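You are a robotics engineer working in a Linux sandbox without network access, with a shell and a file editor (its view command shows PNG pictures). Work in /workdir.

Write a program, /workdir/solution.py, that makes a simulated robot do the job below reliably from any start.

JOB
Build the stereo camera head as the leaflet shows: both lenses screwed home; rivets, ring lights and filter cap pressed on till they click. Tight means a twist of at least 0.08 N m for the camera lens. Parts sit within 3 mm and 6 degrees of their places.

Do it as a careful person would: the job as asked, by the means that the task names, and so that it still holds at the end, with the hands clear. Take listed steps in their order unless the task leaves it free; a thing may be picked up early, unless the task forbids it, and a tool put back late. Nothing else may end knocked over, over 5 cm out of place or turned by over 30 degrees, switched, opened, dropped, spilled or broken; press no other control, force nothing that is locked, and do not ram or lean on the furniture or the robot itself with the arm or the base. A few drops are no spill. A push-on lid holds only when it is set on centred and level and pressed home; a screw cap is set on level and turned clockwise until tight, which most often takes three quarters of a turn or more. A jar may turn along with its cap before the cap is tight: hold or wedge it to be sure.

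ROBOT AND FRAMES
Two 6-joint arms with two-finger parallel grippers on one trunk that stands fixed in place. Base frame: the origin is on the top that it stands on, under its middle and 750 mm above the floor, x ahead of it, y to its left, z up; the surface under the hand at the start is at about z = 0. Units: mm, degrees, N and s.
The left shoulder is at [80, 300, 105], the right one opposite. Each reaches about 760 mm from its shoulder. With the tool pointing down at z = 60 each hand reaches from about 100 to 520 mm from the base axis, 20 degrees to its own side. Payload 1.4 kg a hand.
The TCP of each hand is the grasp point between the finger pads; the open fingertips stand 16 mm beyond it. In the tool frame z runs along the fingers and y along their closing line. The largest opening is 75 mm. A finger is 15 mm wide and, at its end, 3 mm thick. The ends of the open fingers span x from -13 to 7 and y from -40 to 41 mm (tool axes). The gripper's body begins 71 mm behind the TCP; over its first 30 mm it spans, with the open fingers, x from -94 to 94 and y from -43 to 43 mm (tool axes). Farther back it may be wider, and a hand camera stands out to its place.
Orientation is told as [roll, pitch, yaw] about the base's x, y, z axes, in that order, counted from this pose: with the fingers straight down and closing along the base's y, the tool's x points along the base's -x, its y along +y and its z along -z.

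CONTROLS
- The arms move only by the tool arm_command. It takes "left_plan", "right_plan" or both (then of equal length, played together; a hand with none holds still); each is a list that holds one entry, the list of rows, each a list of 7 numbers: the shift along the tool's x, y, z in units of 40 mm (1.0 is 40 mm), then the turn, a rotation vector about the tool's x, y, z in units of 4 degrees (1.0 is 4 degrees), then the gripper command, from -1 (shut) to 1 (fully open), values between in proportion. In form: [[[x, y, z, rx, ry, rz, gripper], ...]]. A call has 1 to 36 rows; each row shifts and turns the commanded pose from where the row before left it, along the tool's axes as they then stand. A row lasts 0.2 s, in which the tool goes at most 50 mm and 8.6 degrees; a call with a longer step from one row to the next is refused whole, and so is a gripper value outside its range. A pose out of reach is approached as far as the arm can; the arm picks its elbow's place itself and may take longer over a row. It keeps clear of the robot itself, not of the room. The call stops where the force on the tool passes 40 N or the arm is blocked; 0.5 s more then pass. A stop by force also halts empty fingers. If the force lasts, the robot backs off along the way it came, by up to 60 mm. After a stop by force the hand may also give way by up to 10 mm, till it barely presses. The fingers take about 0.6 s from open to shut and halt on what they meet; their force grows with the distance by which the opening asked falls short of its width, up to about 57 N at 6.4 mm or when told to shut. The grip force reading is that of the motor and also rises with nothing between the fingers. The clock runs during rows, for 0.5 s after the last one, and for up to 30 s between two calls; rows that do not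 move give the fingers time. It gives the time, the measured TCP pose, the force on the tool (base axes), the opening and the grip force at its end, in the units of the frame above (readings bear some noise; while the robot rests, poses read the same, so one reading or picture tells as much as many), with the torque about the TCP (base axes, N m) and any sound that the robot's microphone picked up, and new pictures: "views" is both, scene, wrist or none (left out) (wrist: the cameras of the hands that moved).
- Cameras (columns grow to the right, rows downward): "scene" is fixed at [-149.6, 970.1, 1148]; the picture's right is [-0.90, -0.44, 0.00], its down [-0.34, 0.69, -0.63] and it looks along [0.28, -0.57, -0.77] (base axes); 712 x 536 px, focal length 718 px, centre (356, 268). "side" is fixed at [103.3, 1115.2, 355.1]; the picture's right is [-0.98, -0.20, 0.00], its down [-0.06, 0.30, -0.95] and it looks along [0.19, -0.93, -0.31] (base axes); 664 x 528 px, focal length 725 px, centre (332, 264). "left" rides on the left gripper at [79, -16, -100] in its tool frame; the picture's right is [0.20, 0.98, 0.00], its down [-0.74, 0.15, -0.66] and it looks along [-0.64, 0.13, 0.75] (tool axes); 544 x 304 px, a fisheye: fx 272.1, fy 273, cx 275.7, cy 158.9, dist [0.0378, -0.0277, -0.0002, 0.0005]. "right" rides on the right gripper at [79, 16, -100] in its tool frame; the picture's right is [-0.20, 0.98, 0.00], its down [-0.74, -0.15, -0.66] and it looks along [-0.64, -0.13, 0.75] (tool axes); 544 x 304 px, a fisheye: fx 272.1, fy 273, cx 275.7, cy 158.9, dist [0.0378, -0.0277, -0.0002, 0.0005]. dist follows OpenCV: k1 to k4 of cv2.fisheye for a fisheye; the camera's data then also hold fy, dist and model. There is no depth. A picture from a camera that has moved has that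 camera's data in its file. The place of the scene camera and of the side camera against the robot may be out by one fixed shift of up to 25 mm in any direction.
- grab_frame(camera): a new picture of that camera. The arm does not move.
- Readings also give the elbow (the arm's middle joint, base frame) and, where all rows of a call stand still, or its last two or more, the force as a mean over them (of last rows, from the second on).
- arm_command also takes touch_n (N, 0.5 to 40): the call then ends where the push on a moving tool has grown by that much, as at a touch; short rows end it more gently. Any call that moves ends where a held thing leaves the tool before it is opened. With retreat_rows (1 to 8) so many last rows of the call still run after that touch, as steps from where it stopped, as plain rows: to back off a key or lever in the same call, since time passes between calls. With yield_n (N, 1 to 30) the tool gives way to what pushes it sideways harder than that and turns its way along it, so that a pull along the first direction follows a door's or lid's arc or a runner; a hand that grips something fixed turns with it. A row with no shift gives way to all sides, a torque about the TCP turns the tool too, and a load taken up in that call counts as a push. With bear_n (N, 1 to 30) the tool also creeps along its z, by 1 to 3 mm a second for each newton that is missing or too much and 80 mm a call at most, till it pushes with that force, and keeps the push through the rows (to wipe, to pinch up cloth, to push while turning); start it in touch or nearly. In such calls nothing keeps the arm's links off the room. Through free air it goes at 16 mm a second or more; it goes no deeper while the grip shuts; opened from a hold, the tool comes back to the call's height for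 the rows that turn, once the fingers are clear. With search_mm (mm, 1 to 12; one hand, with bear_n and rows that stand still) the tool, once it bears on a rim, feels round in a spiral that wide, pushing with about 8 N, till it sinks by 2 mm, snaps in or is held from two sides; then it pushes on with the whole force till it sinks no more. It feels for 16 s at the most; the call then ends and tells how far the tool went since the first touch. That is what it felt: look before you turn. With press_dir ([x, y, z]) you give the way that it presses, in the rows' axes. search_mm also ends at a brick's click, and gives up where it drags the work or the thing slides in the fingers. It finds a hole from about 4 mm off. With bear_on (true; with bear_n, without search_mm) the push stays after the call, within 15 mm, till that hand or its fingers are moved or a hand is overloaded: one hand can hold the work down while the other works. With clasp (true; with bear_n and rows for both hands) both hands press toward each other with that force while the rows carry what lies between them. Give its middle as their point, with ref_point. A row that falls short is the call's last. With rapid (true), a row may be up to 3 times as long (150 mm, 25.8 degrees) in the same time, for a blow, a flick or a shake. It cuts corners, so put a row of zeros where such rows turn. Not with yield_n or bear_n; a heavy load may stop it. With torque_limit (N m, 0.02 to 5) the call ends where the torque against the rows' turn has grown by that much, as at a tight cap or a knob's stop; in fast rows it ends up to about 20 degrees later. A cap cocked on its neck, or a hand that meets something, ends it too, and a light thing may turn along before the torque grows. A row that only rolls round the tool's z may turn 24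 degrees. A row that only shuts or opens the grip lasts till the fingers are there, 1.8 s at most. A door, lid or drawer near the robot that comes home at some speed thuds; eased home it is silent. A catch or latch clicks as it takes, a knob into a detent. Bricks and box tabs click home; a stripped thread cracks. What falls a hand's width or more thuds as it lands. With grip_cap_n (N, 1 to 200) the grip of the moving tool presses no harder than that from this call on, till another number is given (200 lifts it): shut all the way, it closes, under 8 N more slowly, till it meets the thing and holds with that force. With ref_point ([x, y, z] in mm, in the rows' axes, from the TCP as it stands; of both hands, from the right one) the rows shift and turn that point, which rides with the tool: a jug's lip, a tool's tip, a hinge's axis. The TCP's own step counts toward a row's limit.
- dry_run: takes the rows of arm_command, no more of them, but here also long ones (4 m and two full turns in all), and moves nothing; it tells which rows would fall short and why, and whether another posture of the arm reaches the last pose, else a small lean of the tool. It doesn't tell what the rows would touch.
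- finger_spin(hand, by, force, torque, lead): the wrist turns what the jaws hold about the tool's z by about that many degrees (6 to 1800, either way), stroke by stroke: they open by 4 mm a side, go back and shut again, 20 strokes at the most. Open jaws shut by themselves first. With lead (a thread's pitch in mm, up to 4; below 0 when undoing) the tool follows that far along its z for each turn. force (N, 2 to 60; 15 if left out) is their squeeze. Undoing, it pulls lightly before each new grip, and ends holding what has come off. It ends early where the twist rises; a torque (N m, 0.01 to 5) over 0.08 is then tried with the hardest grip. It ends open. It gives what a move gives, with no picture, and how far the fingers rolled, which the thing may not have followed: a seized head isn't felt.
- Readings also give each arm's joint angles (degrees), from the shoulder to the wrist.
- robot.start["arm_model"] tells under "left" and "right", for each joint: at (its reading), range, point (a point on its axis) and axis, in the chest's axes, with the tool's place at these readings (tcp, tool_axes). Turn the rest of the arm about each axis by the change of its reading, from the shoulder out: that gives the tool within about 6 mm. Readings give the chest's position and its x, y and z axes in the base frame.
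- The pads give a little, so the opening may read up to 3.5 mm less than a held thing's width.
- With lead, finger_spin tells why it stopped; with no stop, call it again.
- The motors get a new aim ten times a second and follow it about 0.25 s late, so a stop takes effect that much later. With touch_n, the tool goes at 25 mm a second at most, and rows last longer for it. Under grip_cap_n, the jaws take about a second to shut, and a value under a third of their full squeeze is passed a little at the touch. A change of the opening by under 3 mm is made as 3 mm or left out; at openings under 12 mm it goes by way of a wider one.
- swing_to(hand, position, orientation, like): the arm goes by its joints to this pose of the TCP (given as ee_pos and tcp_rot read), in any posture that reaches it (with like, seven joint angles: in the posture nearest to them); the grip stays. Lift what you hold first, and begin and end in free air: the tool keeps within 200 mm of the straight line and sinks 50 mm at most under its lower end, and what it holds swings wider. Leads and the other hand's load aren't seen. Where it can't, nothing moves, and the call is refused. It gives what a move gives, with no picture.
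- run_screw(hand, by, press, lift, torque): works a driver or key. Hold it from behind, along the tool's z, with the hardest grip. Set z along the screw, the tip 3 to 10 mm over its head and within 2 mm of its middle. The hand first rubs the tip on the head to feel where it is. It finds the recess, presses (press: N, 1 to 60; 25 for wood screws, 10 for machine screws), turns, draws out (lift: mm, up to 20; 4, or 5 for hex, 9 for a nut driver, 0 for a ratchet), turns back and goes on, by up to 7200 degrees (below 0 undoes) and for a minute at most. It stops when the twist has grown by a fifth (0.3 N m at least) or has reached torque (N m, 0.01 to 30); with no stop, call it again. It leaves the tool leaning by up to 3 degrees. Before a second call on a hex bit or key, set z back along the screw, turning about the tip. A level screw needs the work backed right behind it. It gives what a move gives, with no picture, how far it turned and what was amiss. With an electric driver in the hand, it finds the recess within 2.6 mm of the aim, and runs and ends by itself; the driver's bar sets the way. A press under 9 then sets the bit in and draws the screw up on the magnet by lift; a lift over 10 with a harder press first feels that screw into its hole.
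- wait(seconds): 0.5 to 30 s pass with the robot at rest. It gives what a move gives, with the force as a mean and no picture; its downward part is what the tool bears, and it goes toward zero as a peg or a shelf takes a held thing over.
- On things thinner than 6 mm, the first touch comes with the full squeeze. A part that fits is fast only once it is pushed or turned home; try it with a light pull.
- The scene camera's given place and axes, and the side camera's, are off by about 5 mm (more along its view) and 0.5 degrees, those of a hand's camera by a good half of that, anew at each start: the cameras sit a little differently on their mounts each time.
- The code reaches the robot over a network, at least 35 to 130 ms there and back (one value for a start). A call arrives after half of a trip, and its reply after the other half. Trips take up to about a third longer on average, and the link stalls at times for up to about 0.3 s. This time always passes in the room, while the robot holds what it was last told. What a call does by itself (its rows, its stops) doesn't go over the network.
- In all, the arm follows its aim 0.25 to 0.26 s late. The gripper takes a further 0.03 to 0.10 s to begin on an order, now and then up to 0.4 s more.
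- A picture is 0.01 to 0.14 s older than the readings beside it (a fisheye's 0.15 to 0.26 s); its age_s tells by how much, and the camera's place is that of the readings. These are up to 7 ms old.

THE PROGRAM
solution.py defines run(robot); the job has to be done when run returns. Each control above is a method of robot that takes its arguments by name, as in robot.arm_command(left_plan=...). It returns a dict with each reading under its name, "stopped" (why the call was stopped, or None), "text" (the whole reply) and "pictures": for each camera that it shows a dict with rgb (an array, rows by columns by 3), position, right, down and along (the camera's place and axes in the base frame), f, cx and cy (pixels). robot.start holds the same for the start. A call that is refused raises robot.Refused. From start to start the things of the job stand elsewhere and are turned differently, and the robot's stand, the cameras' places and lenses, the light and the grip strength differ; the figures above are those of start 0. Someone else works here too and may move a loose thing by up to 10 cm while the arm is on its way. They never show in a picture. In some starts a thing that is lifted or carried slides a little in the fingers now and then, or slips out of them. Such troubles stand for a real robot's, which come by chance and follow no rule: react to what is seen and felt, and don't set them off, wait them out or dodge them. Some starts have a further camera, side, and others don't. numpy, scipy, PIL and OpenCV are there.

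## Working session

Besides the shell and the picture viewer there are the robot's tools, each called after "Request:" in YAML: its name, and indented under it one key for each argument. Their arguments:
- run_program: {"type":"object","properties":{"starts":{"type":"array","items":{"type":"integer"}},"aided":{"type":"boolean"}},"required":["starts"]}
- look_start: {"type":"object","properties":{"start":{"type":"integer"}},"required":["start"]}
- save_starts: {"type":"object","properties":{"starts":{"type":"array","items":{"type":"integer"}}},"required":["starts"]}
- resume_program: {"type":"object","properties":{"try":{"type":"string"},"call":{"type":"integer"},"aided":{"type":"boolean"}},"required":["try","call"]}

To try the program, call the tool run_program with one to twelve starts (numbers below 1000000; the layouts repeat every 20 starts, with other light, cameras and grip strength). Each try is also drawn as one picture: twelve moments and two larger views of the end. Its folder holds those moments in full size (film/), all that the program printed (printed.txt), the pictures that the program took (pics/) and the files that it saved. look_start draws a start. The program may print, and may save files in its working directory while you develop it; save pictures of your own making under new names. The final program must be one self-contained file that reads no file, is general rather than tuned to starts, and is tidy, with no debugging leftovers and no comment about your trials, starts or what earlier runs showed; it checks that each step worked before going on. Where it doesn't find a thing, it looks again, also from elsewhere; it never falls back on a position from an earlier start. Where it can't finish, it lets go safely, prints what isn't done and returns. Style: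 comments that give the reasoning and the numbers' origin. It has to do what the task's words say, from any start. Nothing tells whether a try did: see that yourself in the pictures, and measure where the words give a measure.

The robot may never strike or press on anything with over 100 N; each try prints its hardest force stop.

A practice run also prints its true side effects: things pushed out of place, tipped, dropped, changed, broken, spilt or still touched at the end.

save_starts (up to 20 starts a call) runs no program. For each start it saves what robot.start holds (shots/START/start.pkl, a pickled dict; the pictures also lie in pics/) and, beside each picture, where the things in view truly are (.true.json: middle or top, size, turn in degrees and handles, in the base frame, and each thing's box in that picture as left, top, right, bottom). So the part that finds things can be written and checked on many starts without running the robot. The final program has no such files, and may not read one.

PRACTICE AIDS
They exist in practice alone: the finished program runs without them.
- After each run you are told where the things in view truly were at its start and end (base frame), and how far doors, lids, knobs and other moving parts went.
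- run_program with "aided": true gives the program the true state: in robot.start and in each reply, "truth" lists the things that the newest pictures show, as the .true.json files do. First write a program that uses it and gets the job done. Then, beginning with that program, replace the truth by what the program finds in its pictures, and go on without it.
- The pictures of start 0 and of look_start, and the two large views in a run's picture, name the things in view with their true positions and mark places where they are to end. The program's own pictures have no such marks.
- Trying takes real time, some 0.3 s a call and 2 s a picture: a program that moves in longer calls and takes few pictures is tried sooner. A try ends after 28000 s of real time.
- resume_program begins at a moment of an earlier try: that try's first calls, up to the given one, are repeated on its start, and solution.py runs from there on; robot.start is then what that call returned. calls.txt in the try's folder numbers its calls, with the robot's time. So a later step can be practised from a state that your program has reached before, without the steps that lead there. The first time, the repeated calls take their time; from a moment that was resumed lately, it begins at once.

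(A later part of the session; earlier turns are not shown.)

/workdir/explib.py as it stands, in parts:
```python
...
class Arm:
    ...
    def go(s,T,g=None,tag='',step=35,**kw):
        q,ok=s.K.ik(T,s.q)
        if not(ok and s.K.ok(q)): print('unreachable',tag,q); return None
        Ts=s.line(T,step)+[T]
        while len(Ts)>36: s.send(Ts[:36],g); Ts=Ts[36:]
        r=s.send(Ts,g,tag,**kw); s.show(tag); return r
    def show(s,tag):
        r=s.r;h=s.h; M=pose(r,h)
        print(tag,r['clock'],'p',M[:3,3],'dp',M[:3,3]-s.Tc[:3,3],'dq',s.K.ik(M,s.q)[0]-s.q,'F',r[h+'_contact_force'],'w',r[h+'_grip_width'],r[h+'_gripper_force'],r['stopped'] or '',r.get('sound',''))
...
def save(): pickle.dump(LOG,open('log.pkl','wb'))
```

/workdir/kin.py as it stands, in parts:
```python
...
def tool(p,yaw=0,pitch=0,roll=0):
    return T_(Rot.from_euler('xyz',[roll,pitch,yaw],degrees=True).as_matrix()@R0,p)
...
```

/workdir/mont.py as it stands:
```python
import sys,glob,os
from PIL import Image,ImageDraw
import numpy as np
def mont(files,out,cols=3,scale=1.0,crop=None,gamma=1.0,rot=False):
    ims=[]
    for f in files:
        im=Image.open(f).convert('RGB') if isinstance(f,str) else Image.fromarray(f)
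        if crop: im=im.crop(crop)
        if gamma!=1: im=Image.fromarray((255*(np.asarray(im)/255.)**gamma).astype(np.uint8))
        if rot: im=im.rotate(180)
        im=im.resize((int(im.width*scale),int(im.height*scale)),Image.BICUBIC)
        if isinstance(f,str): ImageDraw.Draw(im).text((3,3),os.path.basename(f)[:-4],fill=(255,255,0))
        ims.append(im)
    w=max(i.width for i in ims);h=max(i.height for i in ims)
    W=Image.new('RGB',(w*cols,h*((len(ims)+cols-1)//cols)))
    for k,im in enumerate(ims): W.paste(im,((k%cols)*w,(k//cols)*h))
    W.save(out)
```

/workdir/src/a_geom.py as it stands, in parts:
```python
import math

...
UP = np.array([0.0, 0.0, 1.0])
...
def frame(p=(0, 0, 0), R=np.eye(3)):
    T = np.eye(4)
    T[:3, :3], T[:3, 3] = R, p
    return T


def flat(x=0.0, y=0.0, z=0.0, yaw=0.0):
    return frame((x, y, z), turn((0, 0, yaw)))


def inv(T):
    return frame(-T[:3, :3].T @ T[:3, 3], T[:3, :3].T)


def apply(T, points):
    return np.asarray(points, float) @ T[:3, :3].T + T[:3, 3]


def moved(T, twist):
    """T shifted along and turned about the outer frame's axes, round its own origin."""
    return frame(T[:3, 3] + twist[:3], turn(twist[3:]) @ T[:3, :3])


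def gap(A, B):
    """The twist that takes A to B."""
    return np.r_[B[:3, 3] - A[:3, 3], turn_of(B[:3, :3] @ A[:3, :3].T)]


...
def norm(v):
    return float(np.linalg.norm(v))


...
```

View /workdir/tmp/a.png

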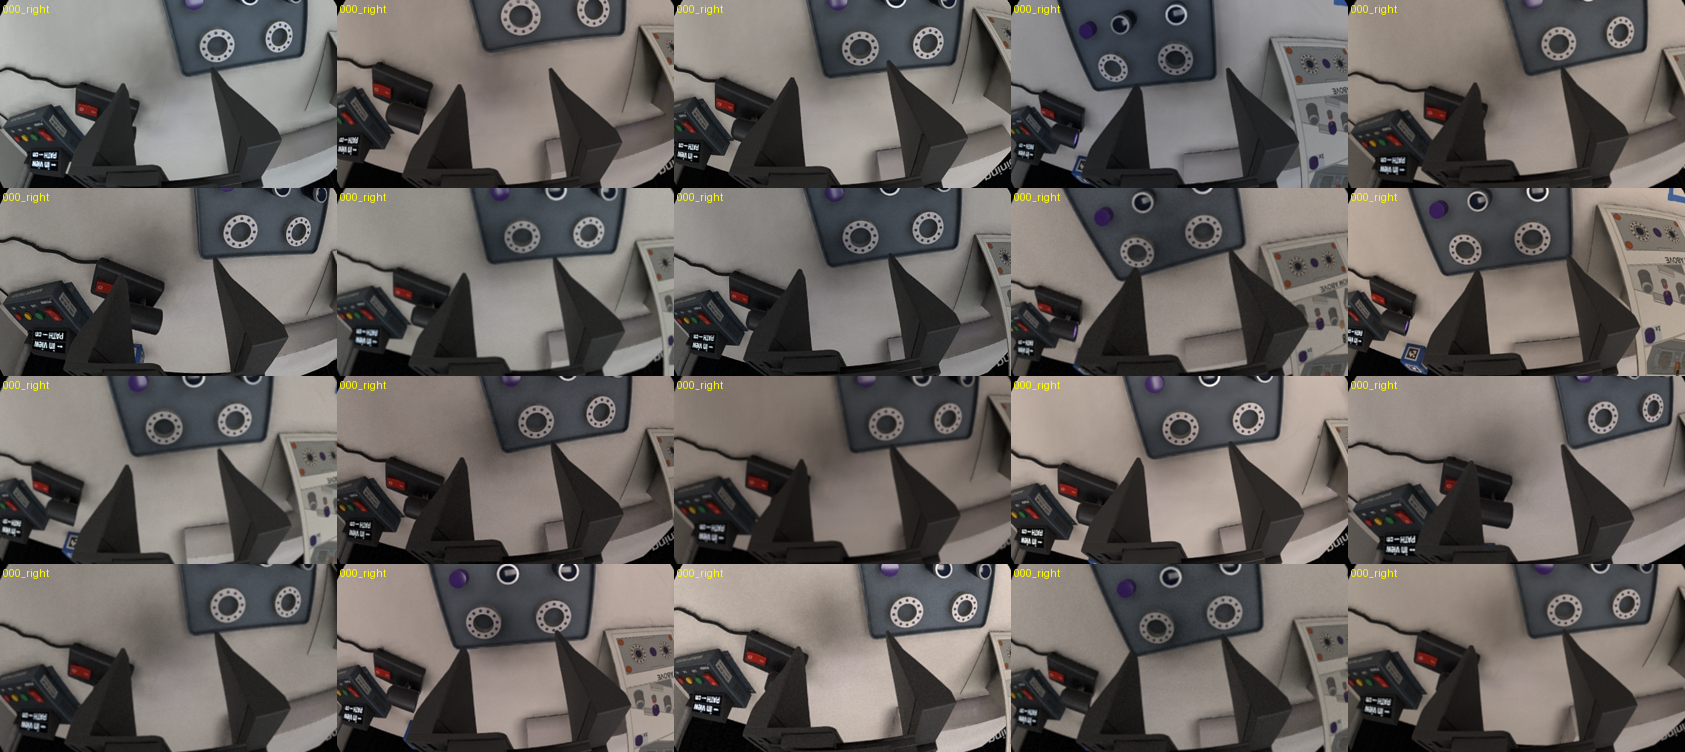

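```bash
cd /workdir; cat > src/b_shape.py <<'EOF'


# ---------------------------------------------------------------------------------------------
# Shapes. Every part is a stack of upright prisms with holes; the fingers are convex hulls.
# An edge is cut into pieces of a few mm, and each piece is looked at in SUB places.
# ---------------------------------------------------------------------------------------------

SUB = 4
PIECE = 4.0


def line_pieces(a, b, count=None):
    """Points and tangents, pieces x SUB x 3 each, of the straight edge from a to b."""
    a, b = np.asarray(a, float), np.asarray(b, float)
    count = count or max(1, round(norm(b - a) / PIECE))
    share = (np.arange(count * SUB).reshape(count, SUB, 1) + 0.5) / (count * SUB)
    points = a + share * (b - a)
    return points, np.broadcast_to((b - a) / norm(b - a), points.shape)


class Circle:
    def __init__(self, diameter, x=0.0, y=0.0):
        self.r, self.c = diameter / 2, np.array([x, y], float)

    def holds(self, p):
        return ((p[..., :2] - self.c) ** 2).sum(-1) < self.r ** 2

    def span(self, o, d):
        """From which t to which t the rays o + t d run inside."""
        o, d = o[:2] - self.c, d[:, :2]
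        a, b = (d * d).sum(1) + 1e-12, d @ o
        half = np.sqrt(np.maximum(b * b - a * (o @ o - self.r ** 2), 0))
        return (-b - half) / a, (-b + half) / a

    def rim(self, z):
        count = max(8, round(2 * np.pi * self.r / PIECE))
        a = (np.arange(count * SUB).reshape(count, SUB) + 0.5) * 2 * np.pi / (count * SUB)
        x, y, zero = np.cos(a), np.sin(a), 0 * a
        return [(np.stack([self.c[0] + self.r * x, self.c[1] + self.r * y, zero + z], -1),
                 np.stack([-y, x, zero], -1))]

    def corners(self):
        return []

    def flanks(self, eye):
        """Where the outline of the round side runs as seen from the eye."""
        v = eye[:2] - self.c
        if norm(v) < 1.05 * self.r:
            return []
        a, b = math.atan2(v[1], v[0]), math.acos(self.r / norm(v))
        return [self.c + self.r * np.array([math.cos(a + s), math.sin(a + s)]) for s in (b, -b)]


class Rectangle:
    def __init__(self, length, width, x=0.0, y=0.0):
        self.h, self.c = np.array([length, width], float) / 2, np.array([x, y], float)

    def holds(self, p):
        return (np.abs(p[..., :2] - self.c) < self.h).all(-1)

    def span(self, o, d):
        d = np.where(np.abs(d[:, :2]) < 1e-9, 1e-9, d[:, :2])
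        a, b = (self.c - self.h - o[:2]) / d, (self.c + self.h - o[:2]) / d
        return np.minimum(a, b).max(1), np.maximum(a, b).min(1)

    def rim(self, z):
        c = self.corners()
        return [line_pieces(np.r_[c[i - 1], z], np.r_[c[i], z]) for i in range(4)]

    def corners(self):
        return self.c + self.h * np.array([[1, 1], [-1, 1], [-1, -1], [1, -1]])


class Prism:
    """An outline drawn up from one height to another. weight says how far its edges are trusted."""

    def __init__(self, outline, foot, top, holes=(), weight=1.0):
        self.outline, self.foot, self.top, self.holes, self.weight = outline, foot, top, holes, weight

    def holds(self, p):
        inside = (p[..., 2] > self.foot) & (p[..., 2] < self.top) & self.outline.holds(p)
        for hole in self.holes:
            inside &= ~hole.holds(p)
        return inside

    def crossed(self, o, d, end):
        """How much of each ray, from t = 0 to end, lies in the material."""
        dz = np.where(np.abs(d[:, 2]) < 1e-9, 1e-9, d[:, 2])
        a, b = (self.foot - o[2]) / dz, (self.top - o[2]) / dz
        near, far = self.outline.span(o, d)
        near = np.maximum(np.maximum(near, np.minimum(a, b)), 0)
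        far = np.minimum(np.minimum(far, np.maximum(a, b)), end)
        length = np.maximum(far - near, 0)
        for hole in self.holes:
            a, b = hole.span(o, d)
            length = length - np.maximum(np.minimum(b, far) - np.maximum(a, near), 0)
        return length

    def shifted(self, offset):
        def carry(shape):
            other = copy.copy(shape)
            other.c = shape.c + offset[:2]
            return other
        return Prism(carry(self.outline), self.foot + offset[2], self.top + offset[2],
                     [carry(h) for h in self.holes], self.weight)


class Hull:
    """A convex solid round given points. It only hides things."""

    def __init__(self, points):
        self.planes = np.unique(ConvexHull(points).equations.round(6), axis=0)

    def crossed(self, o, d, end):
        slope, out = d @ self.planes[:, :3].T, self.planes[:, :3] @ o + self.planes[:, 3]
        t = -out / np.where(np.abs(slope) < 1e-9, 1e-9, slope)
        near = np.where(slope <= -1e-9, t, 0).max(1)
        far = np.where(slope > -1e-9, t, np.inf).min(1)
        return np.maximum(np.minimum(far, end) - np.maximum(near, 0), 0)


def hidden(solids, eye, points):
    """Which points the solids hide from the eye; the last 0.7 mm of a ray may graze its own edge."""
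    d = points - eye
    reach = np.linalg.norm(d, axis=1)
    d = d / reach[:, None]
    covered = np.zeros(len(points), bool)
    for solid in solids:
        covered |= solid.crossed(eye, d, reach - 0.7) > 0.02
    return covered


class Body:
    """Prisms that move as one, with the edges that a picture can show of them."""

    def __init__(self, prisms):
        self.prisms = list(prisms)
        edges = []
        for prism in self.prisms:
            for shape in (prism.outline, *prism.holes) if prism.weight else ():
                runs = shape.rim(prism.top) + shape.rim(prism.foot)
                runs += [line_pieces(np.r_[c, prism.foot], np.r_[c, prism.top]) for c in shape.corners()]
                edges += [(p, t, np.full(len(p), prism.weight)) for p, t in runs]
        points, tangents, weights = (np.concatenate(part) for part in zip(*edges))
        # Probe the four quadrants round each piece: one full is a ridge, three a groove (its
        # shade is soft, so it counts less), two or four a seam that no picture shows.
        t = tangents[:, 1]
        across = np.where(np.abs(t[:, 2:]) > 0.5, [1.0, 0, 0], np.cross(t, UP))
        over = np.cross(t, across)
        full = 0
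        for a in (-0.1, 0.1):
            for b in (-0.1, 0.1):
                probe = points[:, 1] + a * across + b * over
                full = full + np.any([prism.holds(probe) for prism in self.prisms], axis=0)
        keep = full % 2 == 1
        self.edges = points[keep], tangents[keep], (weights * np.where(full == 3, 0.3, 1))[keep]

    def seen_from(self, eye):
        """Points, tangents and weights of the pieces that the body itself doesn't hide."""
        edges = [self.edges]
        for prism in self.prisms:
            if prism.weight and isinstance(prism.outline, Circle):
                for c in prism.outline.flanks(eye):
                    p, t = line_pieces(np.r_[c, prism.foot], np.r_[c, prism.top])
                    edges.append((p, t, np.full(len(p), prism.weight)))
        points, tangents, weights = (np.concatenate(part) for part in zip(*edges))
        shown = ~hidden(self.prisms, eye, points[:, ::SUB - 1].reshape(-1, 3)).reshape(-1, 2).any(1)
        return points[shown], tangents[shown], weights[shown]
EOF
sed -i 's/^import math/import copy\nimport math/' src/a_geom.py
cat > src/c_view.py <<'EOF'


# ---------------------------------------------------------------------------------------------
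# Pictures, and the fit of a body's edges to them.
# ---------------------------------------------------------------------------------------------

class View:
    """One picture. camera is the camera's pose (x right, y down, z along) in the working frame."""

    def __init__(self, picture, camera=None):
        self.rgb = picture["rgb"].astype(np.float32)
        self.height, self.width = self.rgb.shape[:2]
        self.f = np.array([picture["f"], picture.get("fy", picture["f"])])
        self.c = np.array([picture["cx"], picture["cy"]])
        self.dist = picture.get("dist")
        if camera is None:
            axes = np.c_[picture["right"], picture["down"], picture["along"]]
            camera = frame(picture["position"], Rotation.from_matrix(axes).as_matrix())
        self.camera = camera
        self.blind = np.zeros((self.height, self.width), bool)
        self.covers = []    # (solids, their pose in the camera's frame) that stand in front of things

    def pixels(self, p):
        """Where points given in the camera's frame show."""
        if self.dist is None:
            return p[..., :2] / np.maximum(p[..., 2:], 1e-3) * self.f + self.c
        r = np.hypot(p[..., 0], p[..., 1]) + 1e-9
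        a = np.minimum(np.arctan2(r, p[..., 2]), 1.45)
        k, s = self.dist, a * a
        bent = a * (1 + s * (k[0] + s * (k[1] + s * (k[2] + s * k[3]))))
        return p[..., :2] * (bent / r)[..., None] * self.f + self.c

    def project(self, points):
        return self.pixels(apply(inv(self.camera), points))

    def rays(self, uv):
        """Unit rays in the camera's frame."""
        m = (np.asarray(uv, float) - self.c) / self.f
        if self.dist is None:
            d = np.concatenate([m, np.ones(m.shape[:-1] + (1,))], -1)
            return d / np.linalg.norm(d, axis=-1, keepdims=True)
        bent = np.linalg.norm(m, axis=-1, keepdims=True) + 1e-9
        k, a = self.dist, bent
        for _ in range(6):
            s = a * a
            a = bent / (1 + s * (k[0] + s * (k[1] + s * (k[2] + s * k[3]))))
        return np.concatenate([m / bent * np.sin(a), np.cos(a)], -1)

    def on_plane(self, uv, z):
        d = self.rays(uv) @ self.camera[:3, :3].T
        return self.camera[:3, 3] + d * (z - self.camera[2, 3]) / np.minimum(d[..., 2:], -1e-3)

    def inside(self, uv, margin=3):
        ok = (uv > margin).all(-1) & (uv[..., 0] < self.width - 1 - margin) & (uv[..., 1] < self.height - 1 - margin)
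        at = np.where(ok[..., None], uv + 0.5, 0).astype(int)
        return ok & ~self.blind[at[..., 1], at[..., 0]]

    def sample(self, uv, image=None):
        flat_uv = uv.reshape(-1, uv.shape[-2], 2).astype(np.float32)
        values = cv2.remap(self.rgb if image is None else image, flat_uv, None, cv2.INTER_LINEAR,
                           borderMode=cv2.BORDER_REPLICATE)
        return values.reshape(uv.shape[:-1] + values.shape[2:])

    def outline(self, body, T, others=()):
        """The pieces of a body at pose T that this picture shows: points, tangents and weights."""
        to_camera = inv(self.camera) @ T
        points, tangents, weights = body.seen_from(inv(to_camera)[:3, 3])
        keep = self.inside(self.pixels(apply(to_camera, points))).all(1)
        points, tangents, weights = points[keep], tangents[keep], weights[keep]
        for solids, pose in self.covers + [(b.prisms, inv(self.camera) @ P) for b, P in others]:
            ends = apply(inv(pose) @ to_camera, points[:, ::SUB - 1].reshape(-1, 3))
            keep = ~hidden(solids, inv(pose)[:3, 3], ends).reshape(-1, 2).any(1)
            points, tangents, weights = points[keep], tangents[keep], weights[keep]
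        return points, tangents, weights

    def traces(self, T, points, tangents):
        """Pixels and unit normals of edge points of a body at pose T."""
        to_camera = inv(self.camera) @ T
        uv = self.pixels(apply(to_camera, points))
        along = self.pixels(apply(to_camera, points + 0.1 * tangents)) - uv
        along /= np.linalg.norm(along, axis=-1, keepdims=True) + 1e-9
        return uv, along[..., ::-1] * [-1, 1]

    def steps(self, uv, normals, reach):
        """How sharply the colour changes across each piece, at offsets of half a pixel out to reach."""
        offsets = np.arange(-reach - 1.5, reach + 1.6, 0.5)
        profile = self.sample(uv[:, :, None] + normals[:, :, None] * offsets[:, None]).mean(1)
        slope = (profile[:, 4:] + profile[:, 3:-1] - profile[:, 1:-3] - profile[:, :-4]) / 3
        grey = slope.mean(-1, keepdims=True)
        # A change of hue counts double: shade and gloss alter the brightness, but hardly the hue.
        return offsets[2:-2], np.sqrt(grey[..., 0] ** 2 + 4 * ((slope - grey) ** 2).mean(-1))


GRAIN = 1.6     # a step of fewer grey levels per pixel than this may be the picture's grain


def nearest_steps(view, uv, normals, reach):
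    """For each piece the offset in pixels of the likeliest edge, and its strength (0 for none)."""
    offsets, step = view.steps(uv, normals, reach)
    middle = step[:, 1:-1]
    peak = (middle >= step[:, :-2]) & (middle > step[:, 2:]) & (middle > GRAIN)
    merit = np.where(peak, np.sqrt(middle) * np.exp(-0.5 * (offsets[1:-1] / (0.7 * reach)) ** 2), 0)
    k, rows = merit.argmax(1) + 1, np.arange(len(uv))
    a, b, c = step[rows, k - 1], step[rows, k], step[rows, k + 1]
    offset = offsets[k] + 0.25 * (a - c) / np.minimum(a - 2 * b + c, -1e-6)
    found = merit.max(1) > 0
    return np.where(found, offset, 0), np.where(found, b, 0)


class Fit:
    """A body's pose as a picture shows it. share: how much of the edges looked for was found."""

    def __init__(self, pose, share=0.0, count=0, spread=np.full(6, 99.0), information=np.zeros((6, 6))):
        self.pose, self.share, self.count, self.spread, self.information = pose, share, count, spread, information


def refine(view, body, T, sigma, others=(), reaches=(3, 3, 2, 2, 1.5), prior=None):
    """Draw a body's edges onto the picture's. sigma: how far (a twist) it may lie from prior."""
    prior = T if prior is None else prior
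    stiffness = np.diag(1 / np.asarray(sigma, float) ** 2)
    for turn_no, reach in enumerate(reaches):
        if turn_no % 2 == 0:
            points, tangents, weights = view.outline(body, T, others)
        if len(points) < 6:
            return Fit(T)
        uv, normals = view.traces(T, points, tangents)
        offset, strength = nearest_steps(view, uv, normals, reach)
        slopes = np.stack([((view.project(apply(moved(T, 0.01 * e), points)) - uv) * normals).sum(-1).mean(1) / 0.01
                           for e in np.eye(6)], 1)
        # A clear edge is placed to 0.4 px, a faint one worse; neighbours share their errors.
        trust = weights * strength ** 2 / (strength ** 2 + 4.0 ** 2) / 0.5 ** 2
        pull, twist = gap(T, prior), np.zeros(6)
        for width in (1.0, 0.5, 0.3, 0.3):
            w = trust / (1 + ((offset - slopes @ twist) / (width * reach)) ** 2) ** 2
            information = slopes.T @ (slopes * w[:, None])
            twist = np.linalg.solve(information + stiffness, slopes.T @ (w * offset) + stiffness @ pull)
        T = moved(T, twist)
    agree = (strength > 0) * np.exp(-0.5 * ((offset - slopes @ twist) / 0.7) ** 2)
    spread = np.sqrt(np.diag(np.linalg.inv(information + stiffness)))
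    return Fit(T, float(agree @ weights / weights.sum()), len(points), spread, information)
EOF
cat > dev/common.py <<'EOF'
import glob,json,os,pickle,sys,time
import numpy as np
from PIL import Image
np.set_printoptions(precision=2,suppress=True,linewidth=220)
sys.path.insert(0,'/workdir')
from mont import mont
for _f in sorted(glob.glob('/workdir/src/*.py')): exec(compile(open(_f).read(),_f,'exec'))
def loadpic(png):
    p=json.load(open(png[:-4]+'.json')); p['rgb']=np.asarray(Image.open(png).convert('RGB')); return p
def overlay(view,items,s=3,crop=None,gamma=0.65,pad=25):
    im=(255*(view.rgb/255)**gamma).astype(np.uint8)
    im=cv2.resize(im,None,fx=s,fy=s,interpolation=cv2.INTER_CUBIC); allu=[]
    for it in items:
        body,T=it[:2]; col=it[2] if len(it)>2 else (255,0,0)
        p,t,w=view.outline(body,T,[i[:2] for i in items if i[0] is not body or i[1] is not T])
        if not len(p): continue
        uv,n=view.traces(T,p,t); allu.append(uv.reshape(-1,2))
        for u in uv[:,1::2].reshape(-1,2):
            x,y=((u+0.5)*s-0.5).round().astype(int); im[y,x]=col
            if s>=3: im[y,min(x+1,im.shape[1]-1)]=col; im[min(y+1,im.shape[0]-1),x]=col
    if crop=='auto' and allu:
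        u=np.concatenate(allu); crop=(*np.maximum(u.min(0)-pad,0),*(u.max(0)+pad))
    if crop is not None and crop!='auto':
        c=[int(v*s) for v in crop]; im=im[c[1]:c[3],c[0]:c[2]]
    return np.ascontiguousarray(im)
EOF
cat > dev/m1.py <<'EOF'
from common import *
def housing(d):
    g=lambda k:d[k]
    P=[Prism(Rectangle(200,86),0,g('floor')),Prism(Rectangle(200,86),g('floor'),42,[Rectangle(200-2*g('wall'),86-2*g('wall'))])]
    for sx in(-1,1):
        for sy in(-1,1):
            w=g('post'); P.append(Prism(Rectangle(w,w,sx*(100-g('wall')-w/2),sy*(43-g('wall')-w/2)),g('floor'),g('posttop'),[Circle(g('hd'),sx*g('hx'),sy*g('hy'))]))
        for x in (g('p1'),g('p2')):
            P.append(Prism(Circle(g('sd'),sx*x,0),g('floor'),g('st')))
            P.append(Prism(Circle(g('pd'),sx*x,0),g('st'),g('pt')))
    P.append(Prism(Rectangle(g('so'),g('so')),g('floor'),g('sz'),[Rectangle(g('si'),g('si'))]))
    return Body(P)
D=dict(floor=3,wall=3,post=15,posttop=41.9,hd=7,hx=89.5,hy=32.5,p1=33,p2=66,sd=9,st=11,pd=3.5,pt=26,so=27,si=21,sz=11)
if __name__=='__main__':
    B=housing(D); out=[]
    for n in ['015','016','017','025']:
        v=View(loadpic(f'/workdir/runs/004_start4/pics/{n}_left.png'))
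        T=flat(261,246,0,173)
        t=time.time(); f=refine(v,B,T,[10,10,10,5,5,5],reaches=(16,16,12,12,8,8,6,6,4,4,3,3,2,2,1.5)); print(time.time()-t,gap(T,f.pose),f.share,f.count,f.spread)
        out.append(overlay(v,[(B,T,(0,255,0))],1,None)); out.append(overlay(v,[(B,f.pose)],1,None))
    mont(out,'/workdir/tmp/a.png',2,1.3)
EOF
cd dev; python3 m1.py
```

```text
0.18143057823181152 [-1.79  9.56 11.63 -0.66 -2.21 -0.51] 0.48690877553603057 644 [0.15 0.11 0.19 0.17 0.13 0.06]
0.17993807792663574 [ 2.39  8.79 -1.76  2.69  3.62 -1.  ] 0.49959392348041776 744 [0.09 0.11 0.12 0.18 0.06 0.04]
0.16434288024902344 [10.57  6.54 -4.63  1.62 -2.66  0.49] 0.42944788972063436 663 [0.16 0.12 0.2  0.21 0.13 0.05]
0.13801860809326172 [ 0.5  16.49  3.5   5.63  4.06 -1.08] 0.6249365525302052 513 [0.07 0.08 0.11 0.15 0.13 0.06]
```

View /workdir/tmp/a.png

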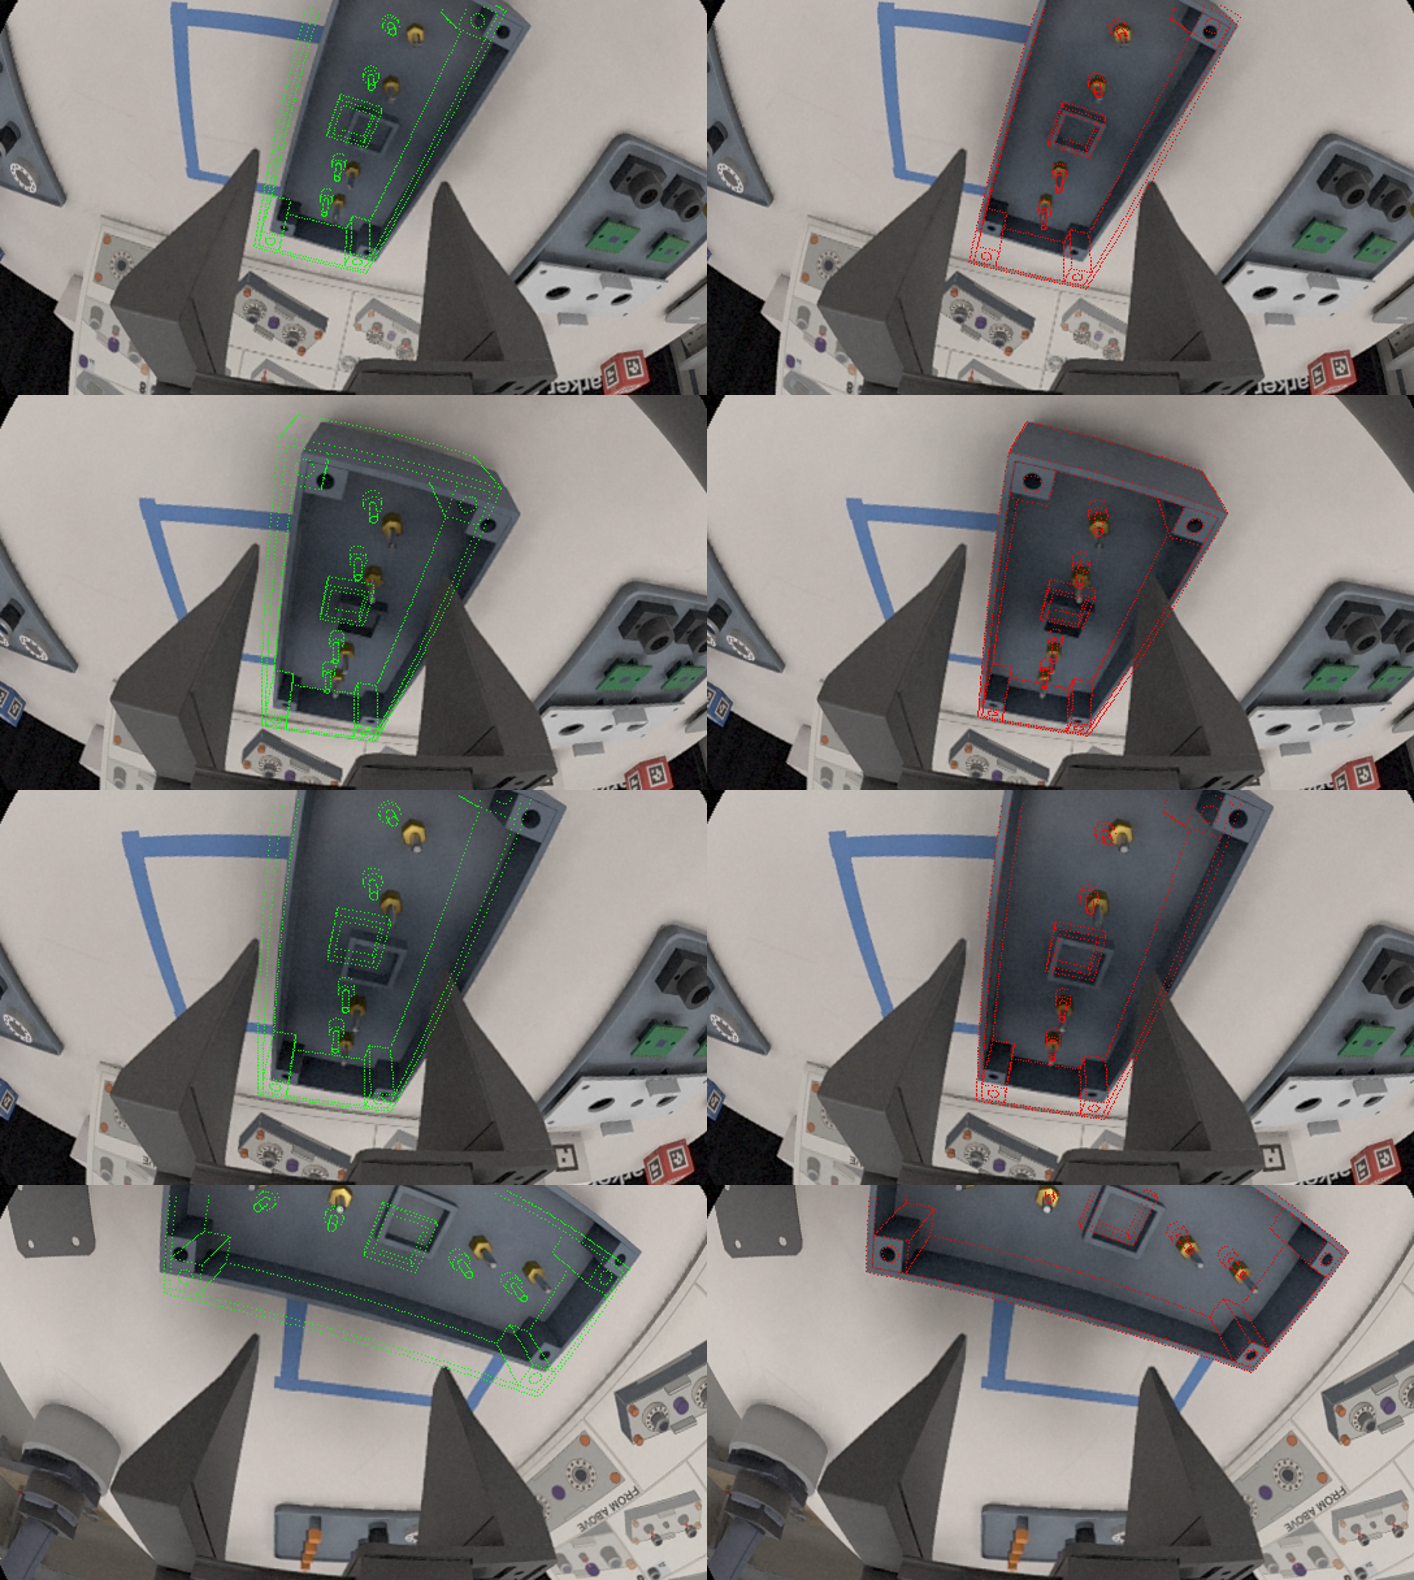

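```bash
cd /workdir; cat > exp2.py <<'EOF'
def run(robot):
  try:
    L=Arm(robot,'left'); R=Arm(robot,'right')
    V=dict(views='wrist')
    def th(name): return [t for t in robot.start['truth'] if t['name']==name]
    L.go(tool([180,300,135]),tag='s',**V)
    L.go(tool([160,390,135],42),tag='s',**V)
    L.go(tool([250,450,125],15),tag='s',**V)
    L.go(tool([160,220,135],-40),tag='s',**V)
    L.go(tool([220,130,125],-30),tag='s',**V)
    L.go(tool([170,200,110],-90),tag='f',**V)
    for g in (0.33,-0.33,-1): L.go(L.Tc,g=g,tag='f'); L.go(L.Tc,tag='f',**V)
    L.go(tool([170,170,85],-90),g=1,tag='f')
    R.go(tool([180,-300,135]),tag='s',**V)
    R.go(tool([260,-250,125]),tag='s',**V)
    R.go(tool([160,-220,135],40),tag='s',**V)
    R.go(tool([150,-220,70],90),tag='f',**V)
    for g in (0.33,-0.33,-1): R.go(R.Tc,g=g,tag='f'); R.go(R.Tc,tag='f',**V)
    R.go(tool([150,-220,90],60),g=1,tag='f')
    R.go(tool([170,-20,80],0),tag='f'); R.r=robot.grab_frame(camera='left')
    L.go(tool([170,190,75],-90,-20),tag='f',**V)
    R.go(tool([170,-40,80],-40),tag='f'); robot.grab_frame(camera='left')
    R.go(tool([170,-60,80],80),tag='f'); robot.grab_frame(camera='left');robot.grab_frame(camera='scene')
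  finally: save()
EOF
cat kin.py explib.py exp2.py > solution.py
```

```text
(no output)
```

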